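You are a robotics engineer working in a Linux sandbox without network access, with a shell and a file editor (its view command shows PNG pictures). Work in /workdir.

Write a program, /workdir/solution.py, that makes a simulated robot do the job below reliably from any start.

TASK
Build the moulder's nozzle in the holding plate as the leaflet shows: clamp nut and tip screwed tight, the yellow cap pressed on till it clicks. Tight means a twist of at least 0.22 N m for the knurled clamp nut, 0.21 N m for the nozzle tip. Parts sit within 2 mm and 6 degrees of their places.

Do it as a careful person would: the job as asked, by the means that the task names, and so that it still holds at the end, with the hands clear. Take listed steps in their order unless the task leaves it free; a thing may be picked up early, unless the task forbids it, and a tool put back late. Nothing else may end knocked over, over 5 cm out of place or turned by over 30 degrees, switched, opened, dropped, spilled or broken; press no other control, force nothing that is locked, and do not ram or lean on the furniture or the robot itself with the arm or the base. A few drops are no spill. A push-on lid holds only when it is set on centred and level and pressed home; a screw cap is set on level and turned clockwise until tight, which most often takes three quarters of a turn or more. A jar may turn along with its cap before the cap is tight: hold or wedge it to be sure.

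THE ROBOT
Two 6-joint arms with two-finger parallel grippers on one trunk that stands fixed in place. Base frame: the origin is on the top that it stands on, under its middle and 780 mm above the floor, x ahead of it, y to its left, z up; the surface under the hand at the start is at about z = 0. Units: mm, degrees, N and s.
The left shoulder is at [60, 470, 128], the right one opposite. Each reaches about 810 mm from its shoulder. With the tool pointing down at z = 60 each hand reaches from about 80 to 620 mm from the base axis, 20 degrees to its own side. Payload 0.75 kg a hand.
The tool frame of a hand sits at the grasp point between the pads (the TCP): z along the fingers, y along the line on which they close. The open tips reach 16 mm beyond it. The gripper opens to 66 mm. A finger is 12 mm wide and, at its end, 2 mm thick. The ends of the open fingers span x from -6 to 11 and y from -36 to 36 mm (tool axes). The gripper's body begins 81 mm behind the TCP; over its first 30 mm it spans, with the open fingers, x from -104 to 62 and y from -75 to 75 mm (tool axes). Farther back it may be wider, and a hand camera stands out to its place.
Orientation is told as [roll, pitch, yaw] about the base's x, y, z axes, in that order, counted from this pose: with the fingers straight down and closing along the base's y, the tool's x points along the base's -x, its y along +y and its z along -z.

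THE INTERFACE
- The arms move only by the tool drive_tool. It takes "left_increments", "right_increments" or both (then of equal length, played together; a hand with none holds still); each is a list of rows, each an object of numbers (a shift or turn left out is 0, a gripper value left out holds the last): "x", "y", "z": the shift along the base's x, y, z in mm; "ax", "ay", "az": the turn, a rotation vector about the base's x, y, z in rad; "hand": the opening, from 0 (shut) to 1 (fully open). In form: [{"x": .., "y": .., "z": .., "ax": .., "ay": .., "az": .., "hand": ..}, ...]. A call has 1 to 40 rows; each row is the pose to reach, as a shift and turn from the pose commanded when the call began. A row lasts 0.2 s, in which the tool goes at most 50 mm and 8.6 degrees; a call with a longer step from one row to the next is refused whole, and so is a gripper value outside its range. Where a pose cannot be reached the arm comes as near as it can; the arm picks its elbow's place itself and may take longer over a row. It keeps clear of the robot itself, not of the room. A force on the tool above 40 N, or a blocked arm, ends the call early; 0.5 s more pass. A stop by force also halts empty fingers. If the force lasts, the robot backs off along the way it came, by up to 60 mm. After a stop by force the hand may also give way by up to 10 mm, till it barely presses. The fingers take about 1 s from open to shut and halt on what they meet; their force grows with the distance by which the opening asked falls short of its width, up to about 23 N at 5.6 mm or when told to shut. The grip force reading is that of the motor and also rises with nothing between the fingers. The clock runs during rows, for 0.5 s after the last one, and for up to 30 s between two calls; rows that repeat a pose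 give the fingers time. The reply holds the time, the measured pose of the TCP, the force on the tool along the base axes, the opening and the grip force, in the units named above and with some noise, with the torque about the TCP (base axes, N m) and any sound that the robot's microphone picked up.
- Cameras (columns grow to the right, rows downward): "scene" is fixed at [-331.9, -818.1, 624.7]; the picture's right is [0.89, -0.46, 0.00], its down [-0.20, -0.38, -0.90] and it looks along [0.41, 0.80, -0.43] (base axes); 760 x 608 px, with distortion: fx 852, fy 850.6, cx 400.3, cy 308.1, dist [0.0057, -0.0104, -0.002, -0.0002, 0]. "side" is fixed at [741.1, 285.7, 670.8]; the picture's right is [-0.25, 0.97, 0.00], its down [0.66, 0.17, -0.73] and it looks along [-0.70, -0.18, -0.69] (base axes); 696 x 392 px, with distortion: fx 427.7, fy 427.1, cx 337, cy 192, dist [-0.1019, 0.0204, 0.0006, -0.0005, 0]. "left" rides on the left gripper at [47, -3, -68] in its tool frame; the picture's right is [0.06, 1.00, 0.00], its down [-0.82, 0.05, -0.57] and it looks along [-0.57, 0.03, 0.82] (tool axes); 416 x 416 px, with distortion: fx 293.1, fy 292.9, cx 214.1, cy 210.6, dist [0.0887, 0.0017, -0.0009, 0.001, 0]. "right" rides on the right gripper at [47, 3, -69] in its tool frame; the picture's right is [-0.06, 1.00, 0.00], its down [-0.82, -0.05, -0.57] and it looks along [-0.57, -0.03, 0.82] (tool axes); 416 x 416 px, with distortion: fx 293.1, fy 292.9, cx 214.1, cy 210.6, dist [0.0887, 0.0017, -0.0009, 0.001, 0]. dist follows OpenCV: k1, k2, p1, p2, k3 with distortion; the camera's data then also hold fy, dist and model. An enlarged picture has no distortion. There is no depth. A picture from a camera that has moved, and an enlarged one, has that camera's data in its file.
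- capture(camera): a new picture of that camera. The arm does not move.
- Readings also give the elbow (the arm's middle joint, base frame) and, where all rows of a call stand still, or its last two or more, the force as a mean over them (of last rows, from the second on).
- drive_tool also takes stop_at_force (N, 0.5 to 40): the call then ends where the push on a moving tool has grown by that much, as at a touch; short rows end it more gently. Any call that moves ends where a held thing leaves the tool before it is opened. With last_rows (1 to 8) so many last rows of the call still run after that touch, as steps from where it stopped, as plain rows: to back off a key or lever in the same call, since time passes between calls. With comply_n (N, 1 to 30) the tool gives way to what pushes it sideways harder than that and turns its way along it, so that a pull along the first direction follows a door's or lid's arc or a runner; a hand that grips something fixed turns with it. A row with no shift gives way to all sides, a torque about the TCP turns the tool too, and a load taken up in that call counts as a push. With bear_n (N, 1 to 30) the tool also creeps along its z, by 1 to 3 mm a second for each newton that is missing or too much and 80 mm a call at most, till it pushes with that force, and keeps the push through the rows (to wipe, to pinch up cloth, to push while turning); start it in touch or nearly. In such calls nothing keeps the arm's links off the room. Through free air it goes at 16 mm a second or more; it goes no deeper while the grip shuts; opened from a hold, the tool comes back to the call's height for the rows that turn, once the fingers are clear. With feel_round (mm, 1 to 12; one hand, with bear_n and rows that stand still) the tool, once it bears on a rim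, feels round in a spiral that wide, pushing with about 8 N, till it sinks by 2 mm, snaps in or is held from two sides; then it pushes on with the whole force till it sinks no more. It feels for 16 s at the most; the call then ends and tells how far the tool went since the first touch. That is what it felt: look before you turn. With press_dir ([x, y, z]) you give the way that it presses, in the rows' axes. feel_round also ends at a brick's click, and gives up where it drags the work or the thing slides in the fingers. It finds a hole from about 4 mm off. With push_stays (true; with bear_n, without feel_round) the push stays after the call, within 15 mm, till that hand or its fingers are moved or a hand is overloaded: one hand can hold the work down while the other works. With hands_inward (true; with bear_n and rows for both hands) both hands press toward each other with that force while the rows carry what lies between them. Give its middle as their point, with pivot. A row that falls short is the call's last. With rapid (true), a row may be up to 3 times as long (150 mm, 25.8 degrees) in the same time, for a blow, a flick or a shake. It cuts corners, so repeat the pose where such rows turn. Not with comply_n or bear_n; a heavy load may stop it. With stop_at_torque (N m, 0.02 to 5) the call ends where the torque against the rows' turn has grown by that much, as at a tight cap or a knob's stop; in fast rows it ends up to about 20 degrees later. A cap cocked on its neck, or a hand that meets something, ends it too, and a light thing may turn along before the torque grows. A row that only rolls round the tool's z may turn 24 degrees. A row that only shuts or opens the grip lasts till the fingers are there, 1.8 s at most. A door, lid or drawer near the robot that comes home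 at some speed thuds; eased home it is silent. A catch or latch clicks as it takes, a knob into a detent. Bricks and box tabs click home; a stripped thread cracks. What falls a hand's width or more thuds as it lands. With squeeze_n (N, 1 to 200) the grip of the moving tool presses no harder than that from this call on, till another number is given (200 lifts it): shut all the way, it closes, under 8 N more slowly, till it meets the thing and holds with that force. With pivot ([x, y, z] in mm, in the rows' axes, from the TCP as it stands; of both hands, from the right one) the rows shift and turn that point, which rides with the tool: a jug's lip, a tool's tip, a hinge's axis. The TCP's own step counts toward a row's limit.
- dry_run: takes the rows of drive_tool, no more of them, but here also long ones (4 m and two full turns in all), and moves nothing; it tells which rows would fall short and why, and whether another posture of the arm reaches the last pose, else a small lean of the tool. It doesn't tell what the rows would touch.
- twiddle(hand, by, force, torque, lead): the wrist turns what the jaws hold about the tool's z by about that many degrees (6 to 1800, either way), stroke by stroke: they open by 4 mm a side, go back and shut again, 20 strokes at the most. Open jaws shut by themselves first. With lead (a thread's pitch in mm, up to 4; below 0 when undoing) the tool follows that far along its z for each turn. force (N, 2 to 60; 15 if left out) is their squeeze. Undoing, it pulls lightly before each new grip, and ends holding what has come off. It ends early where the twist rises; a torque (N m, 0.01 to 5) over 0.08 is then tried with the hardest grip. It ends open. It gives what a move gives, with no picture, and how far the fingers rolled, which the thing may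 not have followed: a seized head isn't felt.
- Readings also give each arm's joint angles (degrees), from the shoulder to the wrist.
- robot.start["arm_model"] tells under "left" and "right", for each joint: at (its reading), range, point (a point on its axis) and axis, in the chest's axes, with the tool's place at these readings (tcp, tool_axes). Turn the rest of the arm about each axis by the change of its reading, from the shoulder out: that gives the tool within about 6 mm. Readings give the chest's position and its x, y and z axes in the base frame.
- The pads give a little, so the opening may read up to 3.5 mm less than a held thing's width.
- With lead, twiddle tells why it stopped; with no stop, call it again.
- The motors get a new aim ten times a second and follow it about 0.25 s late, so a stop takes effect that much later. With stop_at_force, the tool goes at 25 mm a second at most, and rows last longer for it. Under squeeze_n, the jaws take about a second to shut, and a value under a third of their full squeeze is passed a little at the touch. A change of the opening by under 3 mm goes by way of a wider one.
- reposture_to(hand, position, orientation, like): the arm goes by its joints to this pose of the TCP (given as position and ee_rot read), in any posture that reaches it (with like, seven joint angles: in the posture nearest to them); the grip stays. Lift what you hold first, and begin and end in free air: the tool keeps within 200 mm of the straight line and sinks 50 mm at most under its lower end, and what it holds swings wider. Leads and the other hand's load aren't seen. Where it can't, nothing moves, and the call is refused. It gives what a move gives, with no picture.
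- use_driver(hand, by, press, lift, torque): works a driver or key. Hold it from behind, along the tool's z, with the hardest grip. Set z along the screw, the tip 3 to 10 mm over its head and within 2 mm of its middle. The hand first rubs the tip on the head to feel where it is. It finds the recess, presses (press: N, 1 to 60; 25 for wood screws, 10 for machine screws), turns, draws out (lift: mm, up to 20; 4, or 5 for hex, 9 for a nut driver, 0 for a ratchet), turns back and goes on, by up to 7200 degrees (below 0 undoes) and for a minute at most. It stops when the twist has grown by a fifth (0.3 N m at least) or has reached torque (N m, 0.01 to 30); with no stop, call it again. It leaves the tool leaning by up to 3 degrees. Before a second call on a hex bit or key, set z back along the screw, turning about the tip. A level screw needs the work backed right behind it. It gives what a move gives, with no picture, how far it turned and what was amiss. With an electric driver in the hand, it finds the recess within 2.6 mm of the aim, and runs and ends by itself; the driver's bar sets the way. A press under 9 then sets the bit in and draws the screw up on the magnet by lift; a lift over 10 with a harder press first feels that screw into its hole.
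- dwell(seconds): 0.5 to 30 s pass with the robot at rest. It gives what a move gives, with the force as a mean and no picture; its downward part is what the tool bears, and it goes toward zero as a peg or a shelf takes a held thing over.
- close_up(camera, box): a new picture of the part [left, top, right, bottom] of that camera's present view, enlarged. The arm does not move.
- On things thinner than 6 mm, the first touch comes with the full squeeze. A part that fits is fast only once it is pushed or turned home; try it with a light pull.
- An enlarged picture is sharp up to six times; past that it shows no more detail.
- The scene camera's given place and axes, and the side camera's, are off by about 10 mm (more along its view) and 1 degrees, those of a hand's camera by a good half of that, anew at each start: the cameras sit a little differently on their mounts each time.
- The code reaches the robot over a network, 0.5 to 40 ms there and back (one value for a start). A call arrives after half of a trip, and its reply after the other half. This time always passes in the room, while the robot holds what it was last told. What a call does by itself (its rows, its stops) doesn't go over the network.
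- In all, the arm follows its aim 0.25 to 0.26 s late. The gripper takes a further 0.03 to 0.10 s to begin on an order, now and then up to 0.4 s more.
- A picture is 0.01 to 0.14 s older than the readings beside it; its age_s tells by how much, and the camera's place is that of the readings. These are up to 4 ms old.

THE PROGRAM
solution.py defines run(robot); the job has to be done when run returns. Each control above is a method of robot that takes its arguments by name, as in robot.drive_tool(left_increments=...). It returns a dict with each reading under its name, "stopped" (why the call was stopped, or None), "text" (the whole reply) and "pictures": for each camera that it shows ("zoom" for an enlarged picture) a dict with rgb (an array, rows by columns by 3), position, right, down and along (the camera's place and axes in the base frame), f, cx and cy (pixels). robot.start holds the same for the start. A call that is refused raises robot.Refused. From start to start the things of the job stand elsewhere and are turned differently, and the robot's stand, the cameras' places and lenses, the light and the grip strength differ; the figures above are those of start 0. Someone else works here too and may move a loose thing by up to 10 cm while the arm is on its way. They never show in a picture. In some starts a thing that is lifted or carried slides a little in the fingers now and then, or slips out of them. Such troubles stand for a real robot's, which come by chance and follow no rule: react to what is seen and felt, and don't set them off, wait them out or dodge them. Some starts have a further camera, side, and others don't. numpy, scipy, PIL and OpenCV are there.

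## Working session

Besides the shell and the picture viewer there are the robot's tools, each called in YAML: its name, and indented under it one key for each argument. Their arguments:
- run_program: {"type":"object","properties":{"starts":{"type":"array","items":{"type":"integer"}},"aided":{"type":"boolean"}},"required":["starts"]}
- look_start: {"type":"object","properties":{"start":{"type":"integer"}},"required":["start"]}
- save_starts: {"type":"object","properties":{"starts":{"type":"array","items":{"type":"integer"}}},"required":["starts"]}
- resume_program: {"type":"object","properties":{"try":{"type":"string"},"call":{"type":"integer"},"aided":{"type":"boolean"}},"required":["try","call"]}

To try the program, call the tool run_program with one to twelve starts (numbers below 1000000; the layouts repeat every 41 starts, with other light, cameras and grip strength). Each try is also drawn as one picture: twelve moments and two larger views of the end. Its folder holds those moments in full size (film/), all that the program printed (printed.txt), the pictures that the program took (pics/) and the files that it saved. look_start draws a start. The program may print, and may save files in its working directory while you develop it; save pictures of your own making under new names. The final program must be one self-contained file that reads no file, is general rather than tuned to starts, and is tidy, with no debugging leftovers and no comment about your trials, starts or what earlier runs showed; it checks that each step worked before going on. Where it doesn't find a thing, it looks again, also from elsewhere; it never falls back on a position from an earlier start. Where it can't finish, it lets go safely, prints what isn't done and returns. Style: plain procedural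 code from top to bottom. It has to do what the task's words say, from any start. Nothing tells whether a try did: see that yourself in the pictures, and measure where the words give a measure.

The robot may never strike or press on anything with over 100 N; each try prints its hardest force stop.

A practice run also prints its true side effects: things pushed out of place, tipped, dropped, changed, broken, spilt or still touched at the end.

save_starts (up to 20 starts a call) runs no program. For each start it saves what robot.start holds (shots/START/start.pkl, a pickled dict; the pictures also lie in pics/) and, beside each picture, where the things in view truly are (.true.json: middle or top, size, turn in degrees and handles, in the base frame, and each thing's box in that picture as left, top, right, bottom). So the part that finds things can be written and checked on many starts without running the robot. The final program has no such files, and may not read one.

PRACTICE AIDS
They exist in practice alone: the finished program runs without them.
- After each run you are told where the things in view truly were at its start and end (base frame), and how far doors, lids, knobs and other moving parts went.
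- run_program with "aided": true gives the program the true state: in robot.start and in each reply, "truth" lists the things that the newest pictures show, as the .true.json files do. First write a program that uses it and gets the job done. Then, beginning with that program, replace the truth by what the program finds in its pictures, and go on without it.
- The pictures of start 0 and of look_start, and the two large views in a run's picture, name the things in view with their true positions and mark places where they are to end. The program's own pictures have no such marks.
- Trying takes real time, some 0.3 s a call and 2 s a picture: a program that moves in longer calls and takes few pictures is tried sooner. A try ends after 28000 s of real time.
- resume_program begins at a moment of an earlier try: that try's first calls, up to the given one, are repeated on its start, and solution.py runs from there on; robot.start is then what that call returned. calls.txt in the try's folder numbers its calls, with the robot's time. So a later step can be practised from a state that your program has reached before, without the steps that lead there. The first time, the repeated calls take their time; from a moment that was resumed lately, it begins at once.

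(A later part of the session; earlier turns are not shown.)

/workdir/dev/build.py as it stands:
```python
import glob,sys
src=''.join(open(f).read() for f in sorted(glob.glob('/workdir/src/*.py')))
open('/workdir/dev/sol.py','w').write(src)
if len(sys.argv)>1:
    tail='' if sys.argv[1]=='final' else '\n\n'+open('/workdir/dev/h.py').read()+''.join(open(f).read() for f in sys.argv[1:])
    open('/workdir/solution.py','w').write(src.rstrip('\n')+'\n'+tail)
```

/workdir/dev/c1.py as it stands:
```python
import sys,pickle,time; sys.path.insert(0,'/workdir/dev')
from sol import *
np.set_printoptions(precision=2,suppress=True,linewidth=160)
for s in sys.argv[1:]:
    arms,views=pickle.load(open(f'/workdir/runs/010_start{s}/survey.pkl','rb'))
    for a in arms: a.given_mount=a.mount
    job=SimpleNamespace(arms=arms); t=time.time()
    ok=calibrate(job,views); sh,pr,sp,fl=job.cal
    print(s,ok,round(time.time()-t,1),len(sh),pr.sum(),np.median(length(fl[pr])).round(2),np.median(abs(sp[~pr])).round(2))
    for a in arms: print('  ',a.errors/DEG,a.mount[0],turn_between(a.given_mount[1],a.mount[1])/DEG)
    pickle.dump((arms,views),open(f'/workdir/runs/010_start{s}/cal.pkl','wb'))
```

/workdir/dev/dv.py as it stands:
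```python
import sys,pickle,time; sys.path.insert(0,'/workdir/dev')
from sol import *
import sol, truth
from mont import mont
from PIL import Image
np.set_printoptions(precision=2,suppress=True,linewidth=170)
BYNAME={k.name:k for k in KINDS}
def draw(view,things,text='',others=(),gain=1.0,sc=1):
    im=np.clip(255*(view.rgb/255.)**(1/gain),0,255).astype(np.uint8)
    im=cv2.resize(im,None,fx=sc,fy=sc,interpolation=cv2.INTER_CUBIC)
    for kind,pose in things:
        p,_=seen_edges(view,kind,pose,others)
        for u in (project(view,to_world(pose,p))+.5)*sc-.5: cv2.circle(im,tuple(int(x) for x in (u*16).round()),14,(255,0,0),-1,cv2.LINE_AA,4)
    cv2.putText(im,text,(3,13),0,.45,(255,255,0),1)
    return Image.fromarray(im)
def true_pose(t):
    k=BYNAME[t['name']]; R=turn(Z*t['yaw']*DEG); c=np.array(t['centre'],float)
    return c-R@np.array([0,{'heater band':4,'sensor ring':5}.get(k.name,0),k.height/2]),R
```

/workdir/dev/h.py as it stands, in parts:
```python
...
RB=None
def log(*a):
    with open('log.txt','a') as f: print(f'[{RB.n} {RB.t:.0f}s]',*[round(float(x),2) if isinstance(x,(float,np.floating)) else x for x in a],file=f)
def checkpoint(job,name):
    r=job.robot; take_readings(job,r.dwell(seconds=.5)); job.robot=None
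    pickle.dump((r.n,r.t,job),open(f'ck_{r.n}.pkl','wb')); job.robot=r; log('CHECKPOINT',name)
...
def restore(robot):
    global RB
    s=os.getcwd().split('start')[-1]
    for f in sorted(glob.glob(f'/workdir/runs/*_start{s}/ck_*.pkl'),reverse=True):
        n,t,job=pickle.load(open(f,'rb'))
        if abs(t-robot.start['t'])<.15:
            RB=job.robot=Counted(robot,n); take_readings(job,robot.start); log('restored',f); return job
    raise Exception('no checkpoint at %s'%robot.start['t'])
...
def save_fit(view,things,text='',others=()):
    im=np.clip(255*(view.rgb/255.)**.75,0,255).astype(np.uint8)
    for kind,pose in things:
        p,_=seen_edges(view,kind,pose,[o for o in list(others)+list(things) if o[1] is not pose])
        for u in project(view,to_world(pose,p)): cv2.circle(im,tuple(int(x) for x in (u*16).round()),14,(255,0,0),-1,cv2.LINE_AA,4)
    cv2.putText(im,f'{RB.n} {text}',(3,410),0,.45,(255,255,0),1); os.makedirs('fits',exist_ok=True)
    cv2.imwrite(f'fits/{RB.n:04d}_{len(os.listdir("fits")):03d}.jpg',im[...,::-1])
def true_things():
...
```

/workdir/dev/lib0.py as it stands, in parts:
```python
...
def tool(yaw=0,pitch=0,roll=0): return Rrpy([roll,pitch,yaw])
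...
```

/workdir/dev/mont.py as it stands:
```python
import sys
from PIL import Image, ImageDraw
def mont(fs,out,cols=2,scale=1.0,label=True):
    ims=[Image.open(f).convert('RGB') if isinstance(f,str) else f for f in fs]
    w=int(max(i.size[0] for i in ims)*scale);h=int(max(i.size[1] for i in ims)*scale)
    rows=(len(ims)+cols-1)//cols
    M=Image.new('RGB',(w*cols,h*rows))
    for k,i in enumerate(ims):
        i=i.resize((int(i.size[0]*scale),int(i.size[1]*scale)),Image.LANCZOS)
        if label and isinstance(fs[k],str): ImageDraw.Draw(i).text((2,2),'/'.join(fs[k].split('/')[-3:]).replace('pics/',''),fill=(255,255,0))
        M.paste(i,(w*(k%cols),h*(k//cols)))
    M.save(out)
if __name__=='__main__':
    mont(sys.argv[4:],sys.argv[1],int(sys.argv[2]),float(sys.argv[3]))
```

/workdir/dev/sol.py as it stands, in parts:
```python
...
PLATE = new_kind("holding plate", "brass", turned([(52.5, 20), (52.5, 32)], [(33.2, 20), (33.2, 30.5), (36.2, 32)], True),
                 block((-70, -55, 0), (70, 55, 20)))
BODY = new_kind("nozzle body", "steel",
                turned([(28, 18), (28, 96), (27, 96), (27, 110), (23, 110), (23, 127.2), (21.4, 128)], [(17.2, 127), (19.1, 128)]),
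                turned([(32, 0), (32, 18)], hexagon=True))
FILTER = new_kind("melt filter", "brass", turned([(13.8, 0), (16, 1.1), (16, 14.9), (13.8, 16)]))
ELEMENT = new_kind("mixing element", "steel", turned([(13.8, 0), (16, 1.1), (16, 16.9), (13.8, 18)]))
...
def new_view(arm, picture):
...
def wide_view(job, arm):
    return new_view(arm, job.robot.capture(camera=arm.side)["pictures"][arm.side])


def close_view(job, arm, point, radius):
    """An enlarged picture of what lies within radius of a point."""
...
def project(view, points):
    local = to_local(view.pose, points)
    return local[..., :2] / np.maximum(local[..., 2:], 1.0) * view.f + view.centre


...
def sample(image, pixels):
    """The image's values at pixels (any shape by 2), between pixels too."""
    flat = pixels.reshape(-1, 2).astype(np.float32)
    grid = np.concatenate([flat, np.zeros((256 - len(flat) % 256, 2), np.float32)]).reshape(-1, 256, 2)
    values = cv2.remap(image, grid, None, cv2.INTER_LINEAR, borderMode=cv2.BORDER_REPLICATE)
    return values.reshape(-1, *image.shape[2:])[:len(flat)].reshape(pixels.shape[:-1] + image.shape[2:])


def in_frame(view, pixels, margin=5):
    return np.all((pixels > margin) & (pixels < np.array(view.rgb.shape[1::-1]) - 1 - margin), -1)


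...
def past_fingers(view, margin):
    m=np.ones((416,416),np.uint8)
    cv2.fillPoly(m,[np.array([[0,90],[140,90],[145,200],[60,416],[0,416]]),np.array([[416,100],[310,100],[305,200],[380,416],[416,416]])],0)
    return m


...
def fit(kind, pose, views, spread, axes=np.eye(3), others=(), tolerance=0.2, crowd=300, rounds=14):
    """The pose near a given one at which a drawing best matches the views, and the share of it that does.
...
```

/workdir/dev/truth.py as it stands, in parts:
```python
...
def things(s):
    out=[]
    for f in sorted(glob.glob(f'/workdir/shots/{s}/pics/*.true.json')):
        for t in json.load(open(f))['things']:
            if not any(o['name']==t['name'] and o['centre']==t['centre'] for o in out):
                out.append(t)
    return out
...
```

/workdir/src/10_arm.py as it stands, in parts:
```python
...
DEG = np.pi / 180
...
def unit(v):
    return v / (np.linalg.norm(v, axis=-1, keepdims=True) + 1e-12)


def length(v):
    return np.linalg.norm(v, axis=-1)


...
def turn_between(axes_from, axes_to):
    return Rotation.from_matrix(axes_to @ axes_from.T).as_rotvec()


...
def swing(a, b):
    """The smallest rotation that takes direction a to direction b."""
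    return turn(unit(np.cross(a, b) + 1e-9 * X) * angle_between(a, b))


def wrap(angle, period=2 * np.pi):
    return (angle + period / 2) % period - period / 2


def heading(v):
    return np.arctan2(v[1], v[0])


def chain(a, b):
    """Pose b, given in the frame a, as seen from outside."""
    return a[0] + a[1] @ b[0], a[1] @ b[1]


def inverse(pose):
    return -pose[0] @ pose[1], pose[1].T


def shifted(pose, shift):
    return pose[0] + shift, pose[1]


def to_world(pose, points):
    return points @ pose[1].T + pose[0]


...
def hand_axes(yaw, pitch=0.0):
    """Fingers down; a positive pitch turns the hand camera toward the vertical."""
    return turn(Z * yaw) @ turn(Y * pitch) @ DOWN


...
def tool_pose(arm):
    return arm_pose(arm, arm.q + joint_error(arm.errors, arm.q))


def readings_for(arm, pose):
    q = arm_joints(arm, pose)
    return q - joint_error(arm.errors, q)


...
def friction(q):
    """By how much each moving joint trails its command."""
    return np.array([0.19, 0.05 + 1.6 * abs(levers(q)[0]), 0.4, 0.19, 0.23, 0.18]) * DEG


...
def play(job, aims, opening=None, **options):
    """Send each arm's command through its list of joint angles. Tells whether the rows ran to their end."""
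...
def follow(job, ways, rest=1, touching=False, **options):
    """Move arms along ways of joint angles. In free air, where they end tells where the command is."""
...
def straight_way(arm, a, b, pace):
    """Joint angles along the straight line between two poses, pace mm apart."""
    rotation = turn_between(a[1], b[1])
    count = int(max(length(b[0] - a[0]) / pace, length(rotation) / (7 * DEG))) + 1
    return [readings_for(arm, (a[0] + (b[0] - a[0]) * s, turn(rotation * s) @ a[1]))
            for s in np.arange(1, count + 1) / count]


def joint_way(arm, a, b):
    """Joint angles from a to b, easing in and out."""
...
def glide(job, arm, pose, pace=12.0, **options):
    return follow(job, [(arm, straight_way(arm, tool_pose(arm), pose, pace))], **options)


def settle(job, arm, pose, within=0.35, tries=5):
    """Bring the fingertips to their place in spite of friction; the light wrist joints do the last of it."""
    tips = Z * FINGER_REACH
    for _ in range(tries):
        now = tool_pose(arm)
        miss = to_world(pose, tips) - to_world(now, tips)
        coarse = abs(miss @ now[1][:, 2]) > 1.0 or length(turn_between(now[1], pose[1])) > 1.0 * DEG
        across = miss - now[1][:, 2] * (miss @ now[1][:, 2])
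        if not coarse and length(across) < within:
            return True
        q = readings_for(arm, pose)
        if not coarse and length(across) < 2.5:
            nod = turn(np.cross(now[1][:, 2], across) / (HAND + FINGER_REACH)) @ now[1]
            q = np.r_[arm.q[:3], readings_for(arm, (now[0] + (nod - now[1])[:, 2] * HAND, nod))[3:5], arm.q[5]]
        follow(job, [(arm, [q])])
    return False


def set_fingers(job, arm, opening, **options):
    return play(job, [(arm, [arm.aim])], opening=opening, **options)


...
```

resume_program:
  try: "011_start3"
  call: 32

```text
start 3: the program ran to its end; ended at 154 s after 72 calls; force stops 0; side effects: none; picture: runs/013_start3/film.png
truly, at the start (base frame, mm): holding plate middle [302.0, 14.0, 16.0], turned -180.0 degrees; nozzle body middle [176.0, -218.0, 72.0], turned -71.0 degrees; melt filter middle [81.0, 212.0, 8.0], turned -91.0 degrees; mixing element middle [98.0, 158.0, 9.0], turned -62.0 degrees; mixing element middle [31.0, -101.0, 9.0], turned 136.0 degrees; mixing element middle [219.0, -171.0, 17.0], turned 73.0 degrees; mixing element middle [235.0, -108.0, 17.0], turned 2.0 degrees; insulating ring middle [223.0, 172.0, 13.0], turned 125.0 degrees; heater band middle [216.0, 243.0, 18.0], turned 0.0 degrees; heater band middle [230.0, 345.0, 10.0], turned -142.0 degrees; sensor ring middle [290.0, 139.0, 13.0], turned 180.0 degrees; heater band middle [323.0, 251.0, 18.0], turned -119.0 degrees; copper sealing ring middle [302.0, -188.0, 12.0], turned -4.0 degrees; knurled clamp nut middle [360.0, 145.0, 14.0], turned -90.0 degrees; nozzle tip middle [347.0, -104.0, 26.0], turned 18.0 degrees; tip cap middle [254.0, -270.0, 16.0], turned -80.0 degrees
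truly, at the end (base frame, mm): holding plate middle [302.0, 14.0, 16.0], turned -180.0 degrees; nozzle body middle [176.0, -218.0, 72.0], turned -71.0 degrees; melt filter middle [81.0, 212.0, 8.0], turned -91.0 degrees; mixing element middle [98.0, 158.0, 9.0], turned -62.0 degrees; mixing element middle [31.0, -101.0, 9.0], turned 136.0 degrees; mixing element middle [219.0, -171.0, 17.0], turned 73.0 degrees; mixing element middle [235.0, -108.0, 17.0], turned 2.0 degrees; insulating ring middle [223.0, 172.0, 13.0], turned 125.0 degrees; heater band middle [216.0, 243.0, 18.0], turned 0.0 degrees; heater band middle [230.0, 345.0, 10.0], turned -142.0 degrees; sensor ring middle [290.0, 139.0, 13.0], turned 180.0 degrees; heater band middle [323.0, 251.0, 18.0], turned -119.0 degrees; copper sealing ring middle [302.0, -188.0, 12.0], turned -4.0 degrees; knurled clamp nut middle [360.0, 145.0, 14.0], turned -90.0 degrees; nozzle tip middle [347.0, -104.0, 26.0], turned 18.0 degrees; tip cap middle [254.0, -270.0, 16.0], turned -80.0 degrees
```

```bash
cd /workdir && cat $(ls -d runs/* | tail -1)/log.txt
```

```text
[32 35s] restored /workdir/runs/011_start3/ck_32.pkl
[41 50s] 7 2.5 [-0.8 -0.2 -0.1 -0.7 -2.  -1.2 -1.5] [0.6 2.7 1.3 0.4 0.2 2.2 1.4] [-1.5 -0.5 -0.7 -0.9 -0.7  0.7 -0.9]
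[50 64s] 7 0 [-1.  -0.8 -0.   0.1 -0.3 -0.8 -1.6] [-1.1 -1.1 -1.5 -1.5 -1.4 -1.4 -1.6] [-3.1  1.4  1.   1.1 -2.5 -2.9 -4.5]
[59 82s] 3 0 [-1.4 -0.4 -1.3 -1.1 -1.1 -0.3  0.1] [-0.2  0.3  0.   0.4  1.   0.7  0.4] [-2.4 -0.3 -3.2 -2.9  1.2  1.7 -2.6]
[68 94s] 30 0 [0.6 0.3 0.3 0.7 1.5 0.7 0.3] [0.3 0.5 0.5 0.1 0.1 0.1 0.3] [ 0.4 -0.4  3.9  5.2  6.3 -0.4  0.6]
[77 109s] 7 2.5 [ 0.5 -0.3  0.4  0.  -1.5  0.5 -0.8] [ 1.   1.   0.5 -0.4 -0.1  1.   0.4] [5.9 7.3 7.3 7.7 5.7 6.8 6.4]
[86 123s] 7 0 [1.  1.4 1.  0.3 0.  0.2 1.3] [-1.7 -0.8 -1.8 -1.7 -0.9 -1.7 -1.5] [0.5 2.2 1.8 1.2 3.2 2.3 2.7]
[95 142s] 3 0 [-0.6 -1.  -1.  -0.2 -0.7 -0.9  0. ] [-0.4  0.4  0.4  0.6  0.2  0.3  0.2] [-1.9 -1.2 -1.6 -0.9 -0.9 -1.2 -1.4]
[104 154s] 30 0 [-1.  -1.  -2.1 -3.  -1.4  1.2  0.5] [-0.   0.2  0.1 -0.7 -0.5  0.9  0.8] [-1.7 -3.7 -0.2  0.3  0.  -1.6 -1.5]
[104 154s] t: 153.6
left_position: [307.6, 188.0, 166.0]
left_ee_rot: [-0.6, -2.1, -4.0]
left_force: [0.5, 0.2, 3.8]
left_mean force: [0.85, -1.02, 3.0]
left_torque: [0.2, 0.14, 0.01]
left_grip_width: 65.8
left_finger_force: 0.0
left_joint angles: [49.3, 2.9, 0.0, 98.4, -1.1, 76.8, 45.4]
left_elbow: [107.9, 412.2, 423.0]
right_position: [274.3, -340.6, 236.7]
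right_ee_rot: [0.6, 1.8, 54.8]
right_force: [-0.4, -0.5, 0.7]
right_mean force: [0.27, 0.0, -0.13]
right_torque: [0.01, -0.03, 0.02]
right_grip_width: 65.8
right_finger_force: 0.1
right_joint angles: [31.3, -19.3, 0.0, 108.3, -0.2, 93.0, -23.6]
right_elbow: [20.8, -491.9, 430.9]
left joints allow a turn about the tool's z of: [220.0, -130.0]
chest position: [-0.1, 0.0, 128.2]
chest axes: [[1.0, 0.0, 0.0], [0.0, 1.0, 0.0], [0.0, 0.0, 1.0]]
```

```bash
cd /workdir && python3 - <<'EOF'
s=open('src/10_arm.py').read()
a=s.index('def settle('); b=s.index('def set_fingers')
s=s[:a]+'''def settle(job, arm, pose, away, within=(0.8, 2.0), point=Z * 10, tries=7):
    """Bring a point of the tool to its place, within so much across and along the way in.

    The joints stick and jump on small moves, so the hand backs away and comes in again with a better aim."""
    way = straight_way(arm, shifted(pose, away), pose, 3.5)
    first = readings_for(arm, shifted(pose, away))
    ahead = np.clip((way[-1] - first) / (0.5 * DEG), -1, 1) * friction(first)
    aims = np.array([first - ahead] + [q + ahead for q in way + way[-1:]])
    for k in range(tries + 1):
        miss = to_world(pose, point) - to_world(tool_pose(arm), point)
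        if length(np.cross(miss, unit(away))) < within[0] + 0.06 * k and abs(miss @ unit(away)) < within[1] + 0.1 * k:
            return True
        aims += 0.6 * (readings_for(arm, shifted(pose, miss)) - way[-1]) + 0.15 * (way[-1] - arm.q)
        if k == tries or not play(job, [(arm, aims)]):
            return False


'''+s[b:]
open('src/10_arm.py','w').write(s)
EOF
cat > dev/x.py <<'EOF'
def travel(job,arm,pose,high=215):
    now=tool_pose(arm); way=[]
    a=(now[0]*[1,1,0]+Z*max(high,now[0][2]),now[1]); b=(pose[0]*[1,1,0]+Z*max(high,pose[0][2]),pose[1])
    way=straight_way(arm,now,a,25)+joint_way(arm,readings_for(arm,a),readings_for(arm,b))+straight_way(arm,b,pose,25)
    if not follow(job,[(arm,way)]): log('STOP',job.reply['stopped'])
def pick(job,arm,kind,pose,yaw,tipz,squeeze=200):
    A=hand_axes(yaw); g=(pose[0]+Z*tipz-A@[2.8,0,16],A)
    travel(job,arm,shifted(g,Z*(kind.height-tipz+25)))
    v=close_view(job,arm,pose[0]+Z*(kind.height-8),kind.radius+18)
    p,sh=fit(kind,pose,[v],(2,2,0,0,0,3)); save_fit(v,[(kind,p)],f'{sh:.2f}'); log(kind.name,'seen',p[0]-pose[0],sh); pose=p
    g=(pose[0]+Z*tipz-A@[2.8,0,16],A)
    set_fingers(job,arm,2*kind.radius+20)
    glide(job,arm,g,6); n=RB.n; ok=settle(job,arm,g,Z*14,(1.2,1.3)); log(' settle',ok,RB.n-n,tool_pose(arm)[0]-g[0])
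    set_fingers(job,arm,0,squeeze_n=squeeze); log(' grip',arm.opening,job.reply[arm.side+'_finger_force'])
    held=chain(inverse(tool_pose(arm)),pose)
    glide(job,arm,shifted(g,30*Z),8)
    return inhand(job,arm,kind,held)
def inhand(job,arm,kind,held):
    pose=chain(tool_pose(arm),held)
    v=close_view(job,arm,to_world(pose,Z*max(kind.height/2,kind.height-35)),kind.radius+(14 if kind is not BODY else 45))
    p,sh=fit(kind,pose,[v],(1.5,1,1.5,2,4,6),axes=v.tool[1],tolerance=.12); save_fit(v,[(kind,p)],f'{sh:.2f}')
    new=chain(inverse(v.tool),p); log(' inhand',new[0],new[0]-held[0],turn_between(held[1],new[1])/DEG,sh,arm.opening); VS.append((kind.name,v,p))
    return new
VS=[]
def over(job,arm,held,place,yaw):
    A=hand_axes(yaw); A=swing(A@held[1][:,2],Z)@A
    return (place-A@held[0],A)
def tr(name):
    return [(t['centre'],t.get('tilt'),t['yaw']) for t in RB.last.get('truth',[]) if t['name']==name]
def extra(job): return [l for l in job.reply['text'].split('\n') if not l.startswith(('t:','left','right','chest','truth'))]
EOF
cat > dev/t_e3.py <<'EOF'
def run(robot):
    job=restore(robot); L,R=job.arms; T=true_things(); get=lambda k:[p for kk,p in T if kk is k]
    plate=get(PLATE)[0]; body=get(BODY)[0]
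    travel(job,L,(np.array([300,200,110.]),hand_axes(0,.2)))
    for o in (66,40,16):
        set_fingers(job,L,o); VS.append(('fingers',wide_view(job,L),None))
    set_fingers(job,L,66); travel(job,L,(np.array([250,400,220.]),hand_axes(0)))
    by=heading(body[1][:,0]); py=heading(plate[1][:,0])
    held=pick(job,R,BODY,body,1.,100)
    A=hand_axes(1.); yaw=1.+wrap(py-heading((A@held[1])[:,0]),np.pi/3)
    g=over(job,R,held,plate[0]+Z*60,yaw); travel(job,R,g,200)
    v=close_view(job,R,plate[0]+Z*30,70); p,sh=fit(PLATE,plate,[v],(2,2,0,0,0,2),others=[(BODY,chain(v.tool,held))]); log('plate',p[0]-plate[0],sh); save_fit(v,[(PLATE,p),(BODY,chain(v.tool,held))])
    held=inhand(job,R,BODY,held); yaw=1.+wrap(heading(p[1][:,0])-heading((A@held[1])[:,0]),np.pi/3)
    g=over(job,R,held,p[0]+Z*36,yaw); glide(job,R,g,5); n=RB.n
    log('settle',settle(job,R,g,Z*14,point=held[0]),RB.n-n,to_world(tool_pose(R),held[0])-p[0])
    for z in (6,12,18,24):
        follow(job,[(R,straight_way(R,tool_pose(R),shifted(g,-z*Z),3))],touching=True); log('down',to_world(tool_pose(R),held[0])-p[0],R.force,extra(job))
    set_fingers(job,R,60); glide(job,R,shifted(g,40*Z),8)
    body=(p[0]+Z*20,p[1]); v=close_view(job,R,body[0]+Z*120,30); b,sh=fit(BODY,body,[v],(1.5,1.5,0,0,0,0)); save_fit(v,[(BODY,b)]); log('body',b[0]-body[0],sh,tr('nozzle body'))
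    job.body=b; job.plate=p
    travel(job,R,(np.array([280,-330,230.]),hand_axes(1.)))
    for kind,pose in [(FILTER,get(FILTER)[0])]+[(ELEMENT,e) for e in sorted(get(ELEMENT),key=lambda e:-e[0][1])]:
        arm=L if pose[0][1]>0 else R; yaw=-1. if arm is L else 1.
        if arm is R and tool_pose(L)[0][1]<200: travel(job,L,(np.array([250,400,220.]),hand_axes(0)))
        held=pick(job,arm,kind,pose,0.,7)
        g=over(job,arm,held,b[0]+Z*150,yaw); travel(job,arm,g,200)
        held=inhand(job,arm,kind,held)
        v=close_view(job,arm,b[0]+Z*120,30); m,sh=fit(BODY,b,[v],(1.5,1.5,0,0,0,0),others=[(kind,chain(v.tool,held))]); save_fit(v,[(BODY,m)]); log(' mouth',m[0]-b[0],sh)
        g=over(job,arm,held,m[0]+Z*131.5,yaw); glide(job,arm,g,5); n=RB.n
        log(' settle',settle(job,arm,g,Z*14,point=held[0]),RB.n-n,to_world(tool_pose(arm),held[0])-m[0])
        follow(job,[(arm,straight_way(arm,tool_pose(arm),shifted(g,-9*Z),3))],touching=True); log(' down',to_world(tool_pose(arm),held[0])-m[0],arm.force,extra(job))
        set_fingers(job,arm,40); log(' open',extra(job)); glide(job,arm,shifted(g,30*Z),8)
        v=close_view(job,arm,b[0]+Z*120,30); save_fit(v,[]); log(' ',tr(kind.name))
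    travel(job,R,(np.array([280,-330,230.]),hand_axes(1.)))
    checkpoint(job,'filled'); pickle.dump(VS,open('vs.pkl','wb'))
EOF
python3 dev/build.py dev/x.py dev/t_e3.py
```

```text
(no output)
```

resume_program:
  try: "011_start3"
  call: 32
  aided: true

```text
start 3: the program crashed; ended at 118 s after 56 calls; force stops 0; side effects: nozzle filter is still touched; picture: runs/014_start3/film.png
truly, at the start (base frame, mm): holding plate middle [302.0, 14.0, 16.0], turned -180.0 degrees; nozzle body middle [176.0, -218.0, 72.0], turned -71.0 degrees; melt filter middle [81.0, 212.0, 8.0], turned -91.0 degrees; mixing element middle [98.0, 158.0, 9.0], turned -62.0 degrees; mixing element middle [31.0, -101.0, 9.0], turned 136.0 degrees; mixing element middle [219.0, -171.0, 17.0], turned 73.0 degrees; mixing element middle [235.0, -108.0, 17.0], turned 2.0 degrees; insulating ring middle [223.0, 172.0, 13.0], turned 125.0 degrees; heater band middle [216.0, 243.0, 18.0], turned 0.0 degrees; heater band middle [230.0, 345.0, 10.0], turned -142.0 degrees; sensor ring middle [290.0, 139.0, 13.0], turned 180.0 degrees; heater band middle [323.0, 251.0, 18.0], turned -119.0 degrees; copper sealing ring middle [302.0, -188.0, 12.0], turned -4.0 degrees; knurled clamp nut middle [360.0, 145.0, 14.0], turned -90.0 degrees; nozzle tip middle [347.0, -104.0, 26.0], turned 18.0 degrees; tip cap middle [254.0, -270.0, 16.0], turned -80.0 degrees
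truly, at the end (base frame, mm): holding plate middle [302.0, 14.0, 16.0], turned -180.0 degrees; nozzle body middle [302.0, 13.0, 84.0], turned -61.0 degrees; melt filter middle [61.0, 228.0, 126.0], turned -129.0 degrees; mixing element middle [98.0, 158.0, 9.0], turned -62.0 degrees; mixing element middle [31.0, -101.0, 9.0], turned 136.0 degrees; mixing element middle [219.0, -171.0, 17.0], turned 73.0 degrees; mixing element middle [235.0, -108.0, 17.0], turned 2.0 degrees; insulating ring middle [223.0, 172.0, 13.0], turned 125.0 degrees; heater band middle [216.0, 243.0, 18.0], turned 0.0 degrees; heater band middle [230.0, 345.0, 10.0], turned -142.0 degrees; sensor ring middle [290.0, 139.0, 13.0], turned 180.0 degrees; heater band middle [323.0, 251.0, 18.0], turned -119.0 degrees; copper sealing ring middle [302.0, -188.0, 12.0], turned -4.0 degrees; knurled clamp nut middle [360.0, 145.0, 14.0], turned -90.0 degrees; nozzle tip middle [347.0, -104.0, 26.0], turned 18.0 degrees; tip cap middle [254.0, -270.0, 16.0], turned -80.0 degrees
Traceback (most recent call last):
  File "solution.py", line 716, in run
    follow(job,[(arm,straight_way(arm,tool_pose(arm),shifted(g,-9*Z),3))],touching=True); log(' down',to_world(tool_pose(arm),held[0])-m[0],arm.force,extra(job))
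    ~~~~~~^^^^^^^^^^^^^^^^^^^^^^^^^^^^^^^^^^^^^^^^^^^^^^^^^^^^^^^^^^^^^^^^^^^^^^^^^^^^^^
  File "solution.py", line 206, in follow
    done = play(job, [(arm, aims + aims[-1:] * rest) for arm, _, aims, _ in led], **options)
  File "solution.py", line 184, in play
    take_readings(job, job.robot.drive_tool(**call, **options))
                       ~~~~~~~~~~~~~~~~~~~~^^^^^^^^^^^^^^^^^^^
  File "solution.py", line 621, in call
    out=f(**k); s.n+=1; s.t=out.get('t',s.t); s.last=out; return out
Refused: row 1 steps farther than a row can; nothing moved
```

```bash
cd /workdir && D=$(ls -d runs/* | tail -1); cat $D/log.txt; python3 dev/mont.py dev/m2.png 5 0.8 $(ls $D/fits/* | head -15)
```

```text
[32 35s] restored /workdir/runs/011_start3/ck_32.pkl
[43 51s] nozzle body seen [4.04 2.06 0.  ] 0.48
[47 58s]  settle True 2 [-0.87  0.78  1.21]
[48 60s]  grip 26.0 32.9
[50 61s]  inhand [  1.63  -0.03 116.  ] [-0.91 -0.81  0.42] [ 0.88 -0.52  1.32] 0.73 26.0
[52 65s] plate [1.81 4.5  0.  ] 0.69
[53 65s]  inhand [  1.65  -0.09 116.11] [ 0.02 -0.06  0.12] [0.02 0.08 0.32] 0.71 26.0
[59 76s] settle True 5 [ 0.05  0.18 35.63]
[60 78s] down [-0.74 -2.39 20.05] [10.5 23.9  1.2] []
[61 79s] down [-1.04 -2.64 20.16] [10.1 20.4  3. ] []
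[62 80s] down [-0.4  -2.49 20.28] [-4.  -6.9 -8.3] []
[63 81s] down [ 0.69 -0.77 20.14] [ 4.2 10.5  6.6] []
[66 85s] body [1.37 2.48 0.  ] 0.39 [([302.0, 13.0, 84.0], 0, -61.0)]
[69 90s] melt filter seen [-1.55 -0.41  0.  ] 0.62
[73 97s]  settle True 2 [-0.58  0.87  0.54]
[74 98s]  grip 14.4 33.1
[76 100s]  inhand [ 1.64  0.63 24.06] [-0.4   1.68  0.9 ] [-0.76 -3.37  4.31] 0.53 14.4
[78 103s]  inhand [ 1.91  0.63 24.12] [0.27 0.   0.05] [1.11 0.64 1.75] 0.53 14.4
[79 103s]  mouth [ 0.38 -3.83  0.  ] 0.59
[87 118s]  settle False 7 [-246.15  210.93   96.79]
```

View /workdir/dev/m2.png

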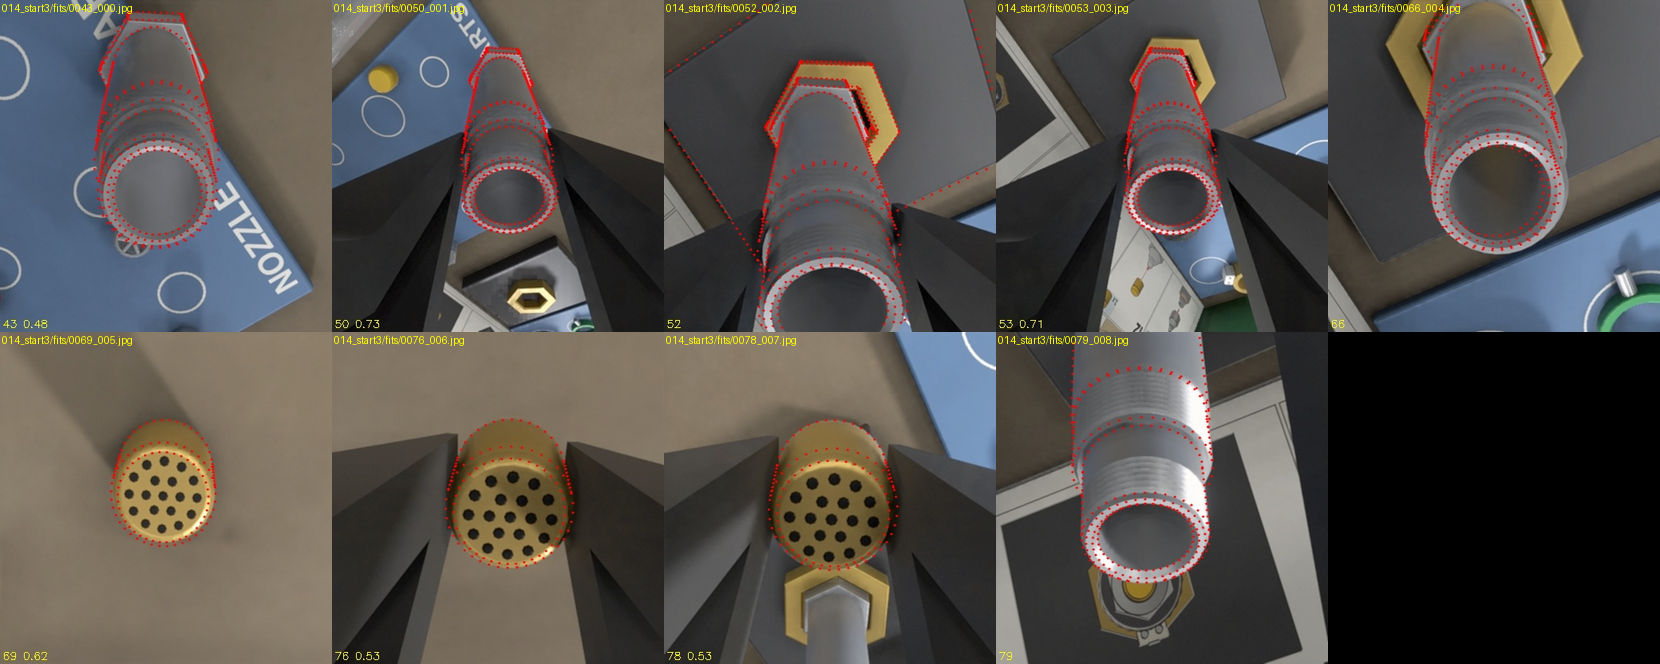

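```bash
cd /workdir && sed -n '75,82p' runs/014_start3/calls.txt | cut -c1-400; for n in 076 078 079; do python3 -c "
import json,glob; print(json.load(open(glob.glob('runs/014_start3/pics/*_zoom.json')[0])).keys()) if '$n'=='076' else 0"; done; for f in $(ls runs/014_start3/pics/*zoom.json | tail -4); do python3 -c "
import json; d=json.load(open('$f')); print(d['position'],d['along'])"; done; cd dev; python3 - <<'EOF'
from dv import *
job=pickle.load(open('../runs/011_start3/ck_32.pkl','rb'))[2]; L=job.arms[0]
for z in (50,120,200): print(readings_for(L,(np.array([81,212,z]),hand_axes(0)))/DEG)
s=pickle.load(open('../shots/3/start.pkl','rb')); print(s['arm_model']['left']['range'],s['arm_model']['right']['range'])
EOF
```

```text
75 99.7 s drive_tool
76 99.7 s close_up
77 102.7 s drive_tool
78 102.7 s close_up
79 102.8 s close_up
80 109.9 s drive_tool
81 110.6 s drive_tool
82 111.4 s drive_tool
dict_keys(['position', 'right', 'down', 'along', 'f', 'cx', 'cy', 'age_s'])
[27.2, 211.5, 118.8] [0.5966, -0.0298, -0.802]
[30.2, 208.9, 118.7] [0.5875, -0.0448, -0.808]
[146.0, 82.3, 292.9] [0.4873, -0.2859, -0.8251]
[146.0, 82.3, 292.9] [0.4873, -0.2859, -0.8251]
[-86.76  -6.76 135.2    1.14  49.75 -83.05]
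[-86.76 -14.32 127.29   1.14  65.2  -83.05]
[-86.76 -18.22 114.98   1.14  81.4  -83.05]
[[-175.0, 175.0], [-104.0, 70.0], [0.0, 0.0], [2.0, 178.0], [-175.0, 175.0], [-105.0, 126.0], [-175.0, 175.0]] [[-175.0, 175.0], [-104.0, 70.0], [0.0, 0.0], [2.0, 178.0], [-175.0, 175.0], [-105.0, 126.0], [-175.0, 175.0]]
```

View /workdir/runs/014_start3/film.png

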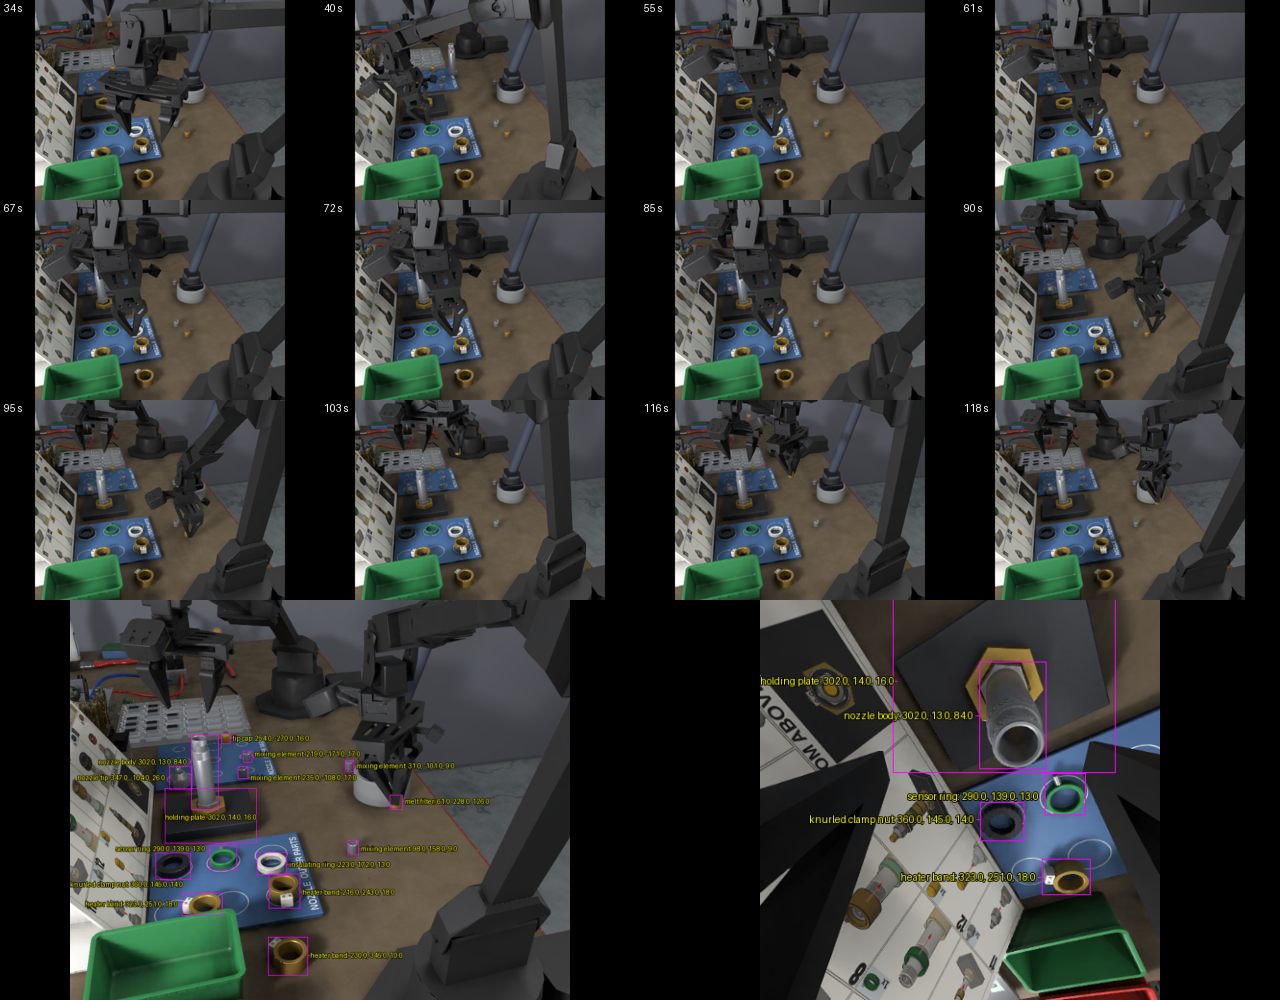

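```bash
cd /workdir && sed -n '83,90p' runs/014_start3/calls.txt; cat runs/014_start3/printed.txt | head
```

```text
83 112.1 s drive_tool
84 112.8 s drive_tool
85 113.5 s drive_tool
86 115.9 s drive_tool
87 118.4 s drive_tool
Traceback (most recent call last):
  File "solution.py", line 716, in run
    follow(job,[(arm,straight_way(arm,tool_pose(arm),shifted(g,-9*Z),3))],touching=True); log(' down',to_world(tool_pose(arm),held[0])-m[0],arm.force,extra(job))
    ~~~~~~^^^^^^^^^^^^^^^^^^^^^^^^^^^^^^^^^^^^^^^^^^^^^^^^^^^^^^^^^^^^^^^^^^^^^^^^^^^^^^
  File "solution.py", line 206, in follow
    done = play(job, [(arm, aims + aims[-1:] * rest) for arm, _, aims, _ in led], **options)
```

```bash
cd /workdir/dev && python3 c1.py 0 2 3 4 6 14 15 16 18 19 30 36 >/dev/null; cat > c4.py <<'EOF'
from dv import *
for s in sys.argv[1:]:
    arms,views=pickle.load(open(f'/workdir/runs/010_start{s}/cal.pkl','rb'))
    for v in views: v.distances=None
    for a in arms:
        out=[]
        for t in truth.things(s):
            if t['name'] not in BYNAME or t['tilt']>0 or t['name']=='nozzle body': continue
            k=BYNAME[t['name']]; P=true_pose(t)
            vs=[v for v in views if v.arm is a and in_frame(v,project(v,P[0]),25) and sample(past_fingers(v,0),project(v,P[0]))>0 and length(v.pose[0]-P[0])<400]
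            if len(vs)<3: continue
            p,sh=fit(k,P,vs,(3,3,3,0,0,2),tolerance=.5)
            if sh>.5: out.append(p[0]-P[0])
        if out: print(s,a.side[0],len(out),np.median(out,0),np.std(out,0))
EOF
python3 c4.py 0 2 3 4 6 14 15 16 18 19 30 36
```

```text
0 l 6 [-4.72 -0.43 -0.21] [0.66 1.29 0.64]
0 r 4 [-5.54 -0.73 -0.02] [0.23 0.09 0.53]
2 l 7 [ 4.4  -1.33  0.45] [0.68 0.9  1.36]
2 r 4 [ 2.22 -2.69  0.32] [0.94 0.67 0.63]
3 l 7 [-1.11  2.08  0.17] [1.39 1.88 0.94]
3 r 6 [4.15 3.28 0.35] [1.09 0.79 0.69]
4 l 5 [ 0.1   0.71 -0.25] [0.4  0.39 0.24]
4 r 6 [ 0.04  1.85 -0.21] [0.17 0.31 0.7 ]
6 l 9 [ 8.69 -2.7   0.39] [0.33 0.54 0.38]
6 r 2 [ 7.53 -2.39 -0.16] [0.43 0.13 0.89]
14 l 7 [ 2.04 -1.52 -0.14] [0.81 0.94 0.78]
14 r 7 [-0.88 -2.5   0.13] [0.95 1.14 0.61]
15 l 6 [ 0.21 -0.25 -0.31] [1.5  0.56 0.6 ]
15 r 6 [ 3.77  0.36 -0.38] [1.84 1.11 0.61]
16 l 6 [ 0.13 -3.91  0.33] [0.83 1.08 0.37]
16 r 3 [-3.38 -4.49  0.09] [1.12 0.61 0.27]
18 l 9 [ 0.34  0.38 -0.35] [1.01 1.05 0.82]
18 r 4 [3.21 1.08 0.08] [0.13 0.54 0.48]
19 l 7 [ 1.62 -0.47 -0.01] [0.21 0.64 0.45]
19 r 4 [1.86 0.2  0.34] [0.35 0.47 0.87]
30 l 5 [ 0.2   5.56 -1.92] [0.88 0.63 1.13]
30 r 3 [ 2.56  6.18 -0.25] [0.29 0.26 0.19]
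36 l 11 [1.49 0.35 0.07] [0.83 0.84 0.55]
36 r 3 [3.77 0.27 0.26] [0.43 0.28 0.41]
```

```bash
cd /workdir/dev && python3 - <<'EOF'
s=open('c4.py').read()
s=s.replace("    for a in arms:\n        out=[]\n","    out=[]\n    for a in arms:\n").replace("out.append(p[0]-P[0])","out.append(np.r_[P[0],p[0]-P[0],a.side=='left'])")
s=s[:s.index("        if out: print")]+'''    o=np.array(out); f=lambda x:(o[:,3:5]-x[:2]-x[2]*np.c_[-o[:,1],o[:,0]]-x[3]*(o[:,:2]-[250,50])).ravel()
    r=least_squares(f,np.zeros(4),loss='soft_l1'); e=f(r.x).reshape(-1,2); l=o[:,6]>0
    print(s,r.x*[1,1,1/DEG,100],'rms',e.std(0),'L-R',e[l].mean(0)-e[~l].mean(0),arms[0].shoulder,arms[1].shoulder)
'''
open('c4.py','w').write(s)
EOF
python3 c4.py 0 2 3 6 14 15 16 30
```

```text
0 [-5.54  0.14 -0.21 -0.13] rms [0.43 0.83] L-R [-0.31  0.21] [ 59.9 470.  128.1] [  59.9 -470.   128.1]
2 [ 2.8   0.51 -0.49  0.27] rms [0.23 0.66] L-R [ 0.06 -0.26] [ 59.9 470.2 128.1] [  59.9 -469.8  128.1]
3 [ 2.08 -1.25  0.92 -0.1 ] rms [0.43 0.56] L-R [ 0.22 -0.18] [ 59.9 470.  128.2] [  59.9 -470.   128.2]
6 [ 7.77 -1.62 -0.19 -0.13] rms [0.19 0.38] L-R [-0.1   0.15] [ 60.2 470.  127.9] [  60.2 -470.   127.9]
14 [ 0.42  0.96 -0.59  0.31] rms [0.19 0.59] L-R [-0.21  0.25] [ 60.1 469.8 128. ] [  60.1 -470.2  128. ]
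15 [ 2.96 -3.77  0.91 -0.03] rms [0.48 0.48] L-R [ 0.19 -0.32] [ 60.1 470.  127.9] [  60.1 -470.   127.9]
16 [-2.79 -0.68 -0.73  0.04] rms [0.35 0.68] L-R [-0.12  0.21] [ 60.1 470.  128. ] [  60.1 -470.   128. ]
30 [ 1.65  4.42  0.29 -0.27] rms [0.54 0.64] L-R [-0.14 -0.01] [ 60.1 470.  128. ] [  60.1 -470.   128. ]
```

```bash
cd /workdir/dev && ls ../runs/014_start3/pics/*left.png; cat > c5.py <<'EOF'
from dv import *
import json,glob
job=pickle.load(open('../runs/011_start3/ck_32.pkl','rb'))[2]; L=job.arms[0]
ims=[]
for f,o in zip(sorted(glob.glob('../runs/014_start3/pics/*left.png'))[-3:],(66,40,16)):
    p=json.load(open(f[:-3]+'json')); p['rgb']=np.array(Image.open(f).convert('RGB')); v=new_view(L,p); v.pose=L.mount
    im=np.clip(255*(v.rgb/255.)**.5,0,255).astype(np.uint8); im=cv2.resize(im,None,fx=1.5,fy=1.5)
    for sy in(-1,1):
        for d in np.arange(0,80,5.):
            for x,y,c in ((8.4+.24*d,o/2+.16*d,(255,0,0)),(-2.7-.3*d,o/2+.16*d,(0,255,0)),(8.4+.24*d,o/2+2+.3*d,(255,255,0))):
                cv2.circle(im,tuple(int(u) for u in project(v,np.array([x,sy*y,16-d]))*1.5),1,c,-1)
    ims.append(Image.fromarray(im))
mont(ims,'m2.png',3,1)
EOF
python3 c5.py
```

```text
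../runs/014_start3/pics/043_left.png
../runs/014_start3/pics/045_left.png
../runs/014_start3/pics/047_left.png
```

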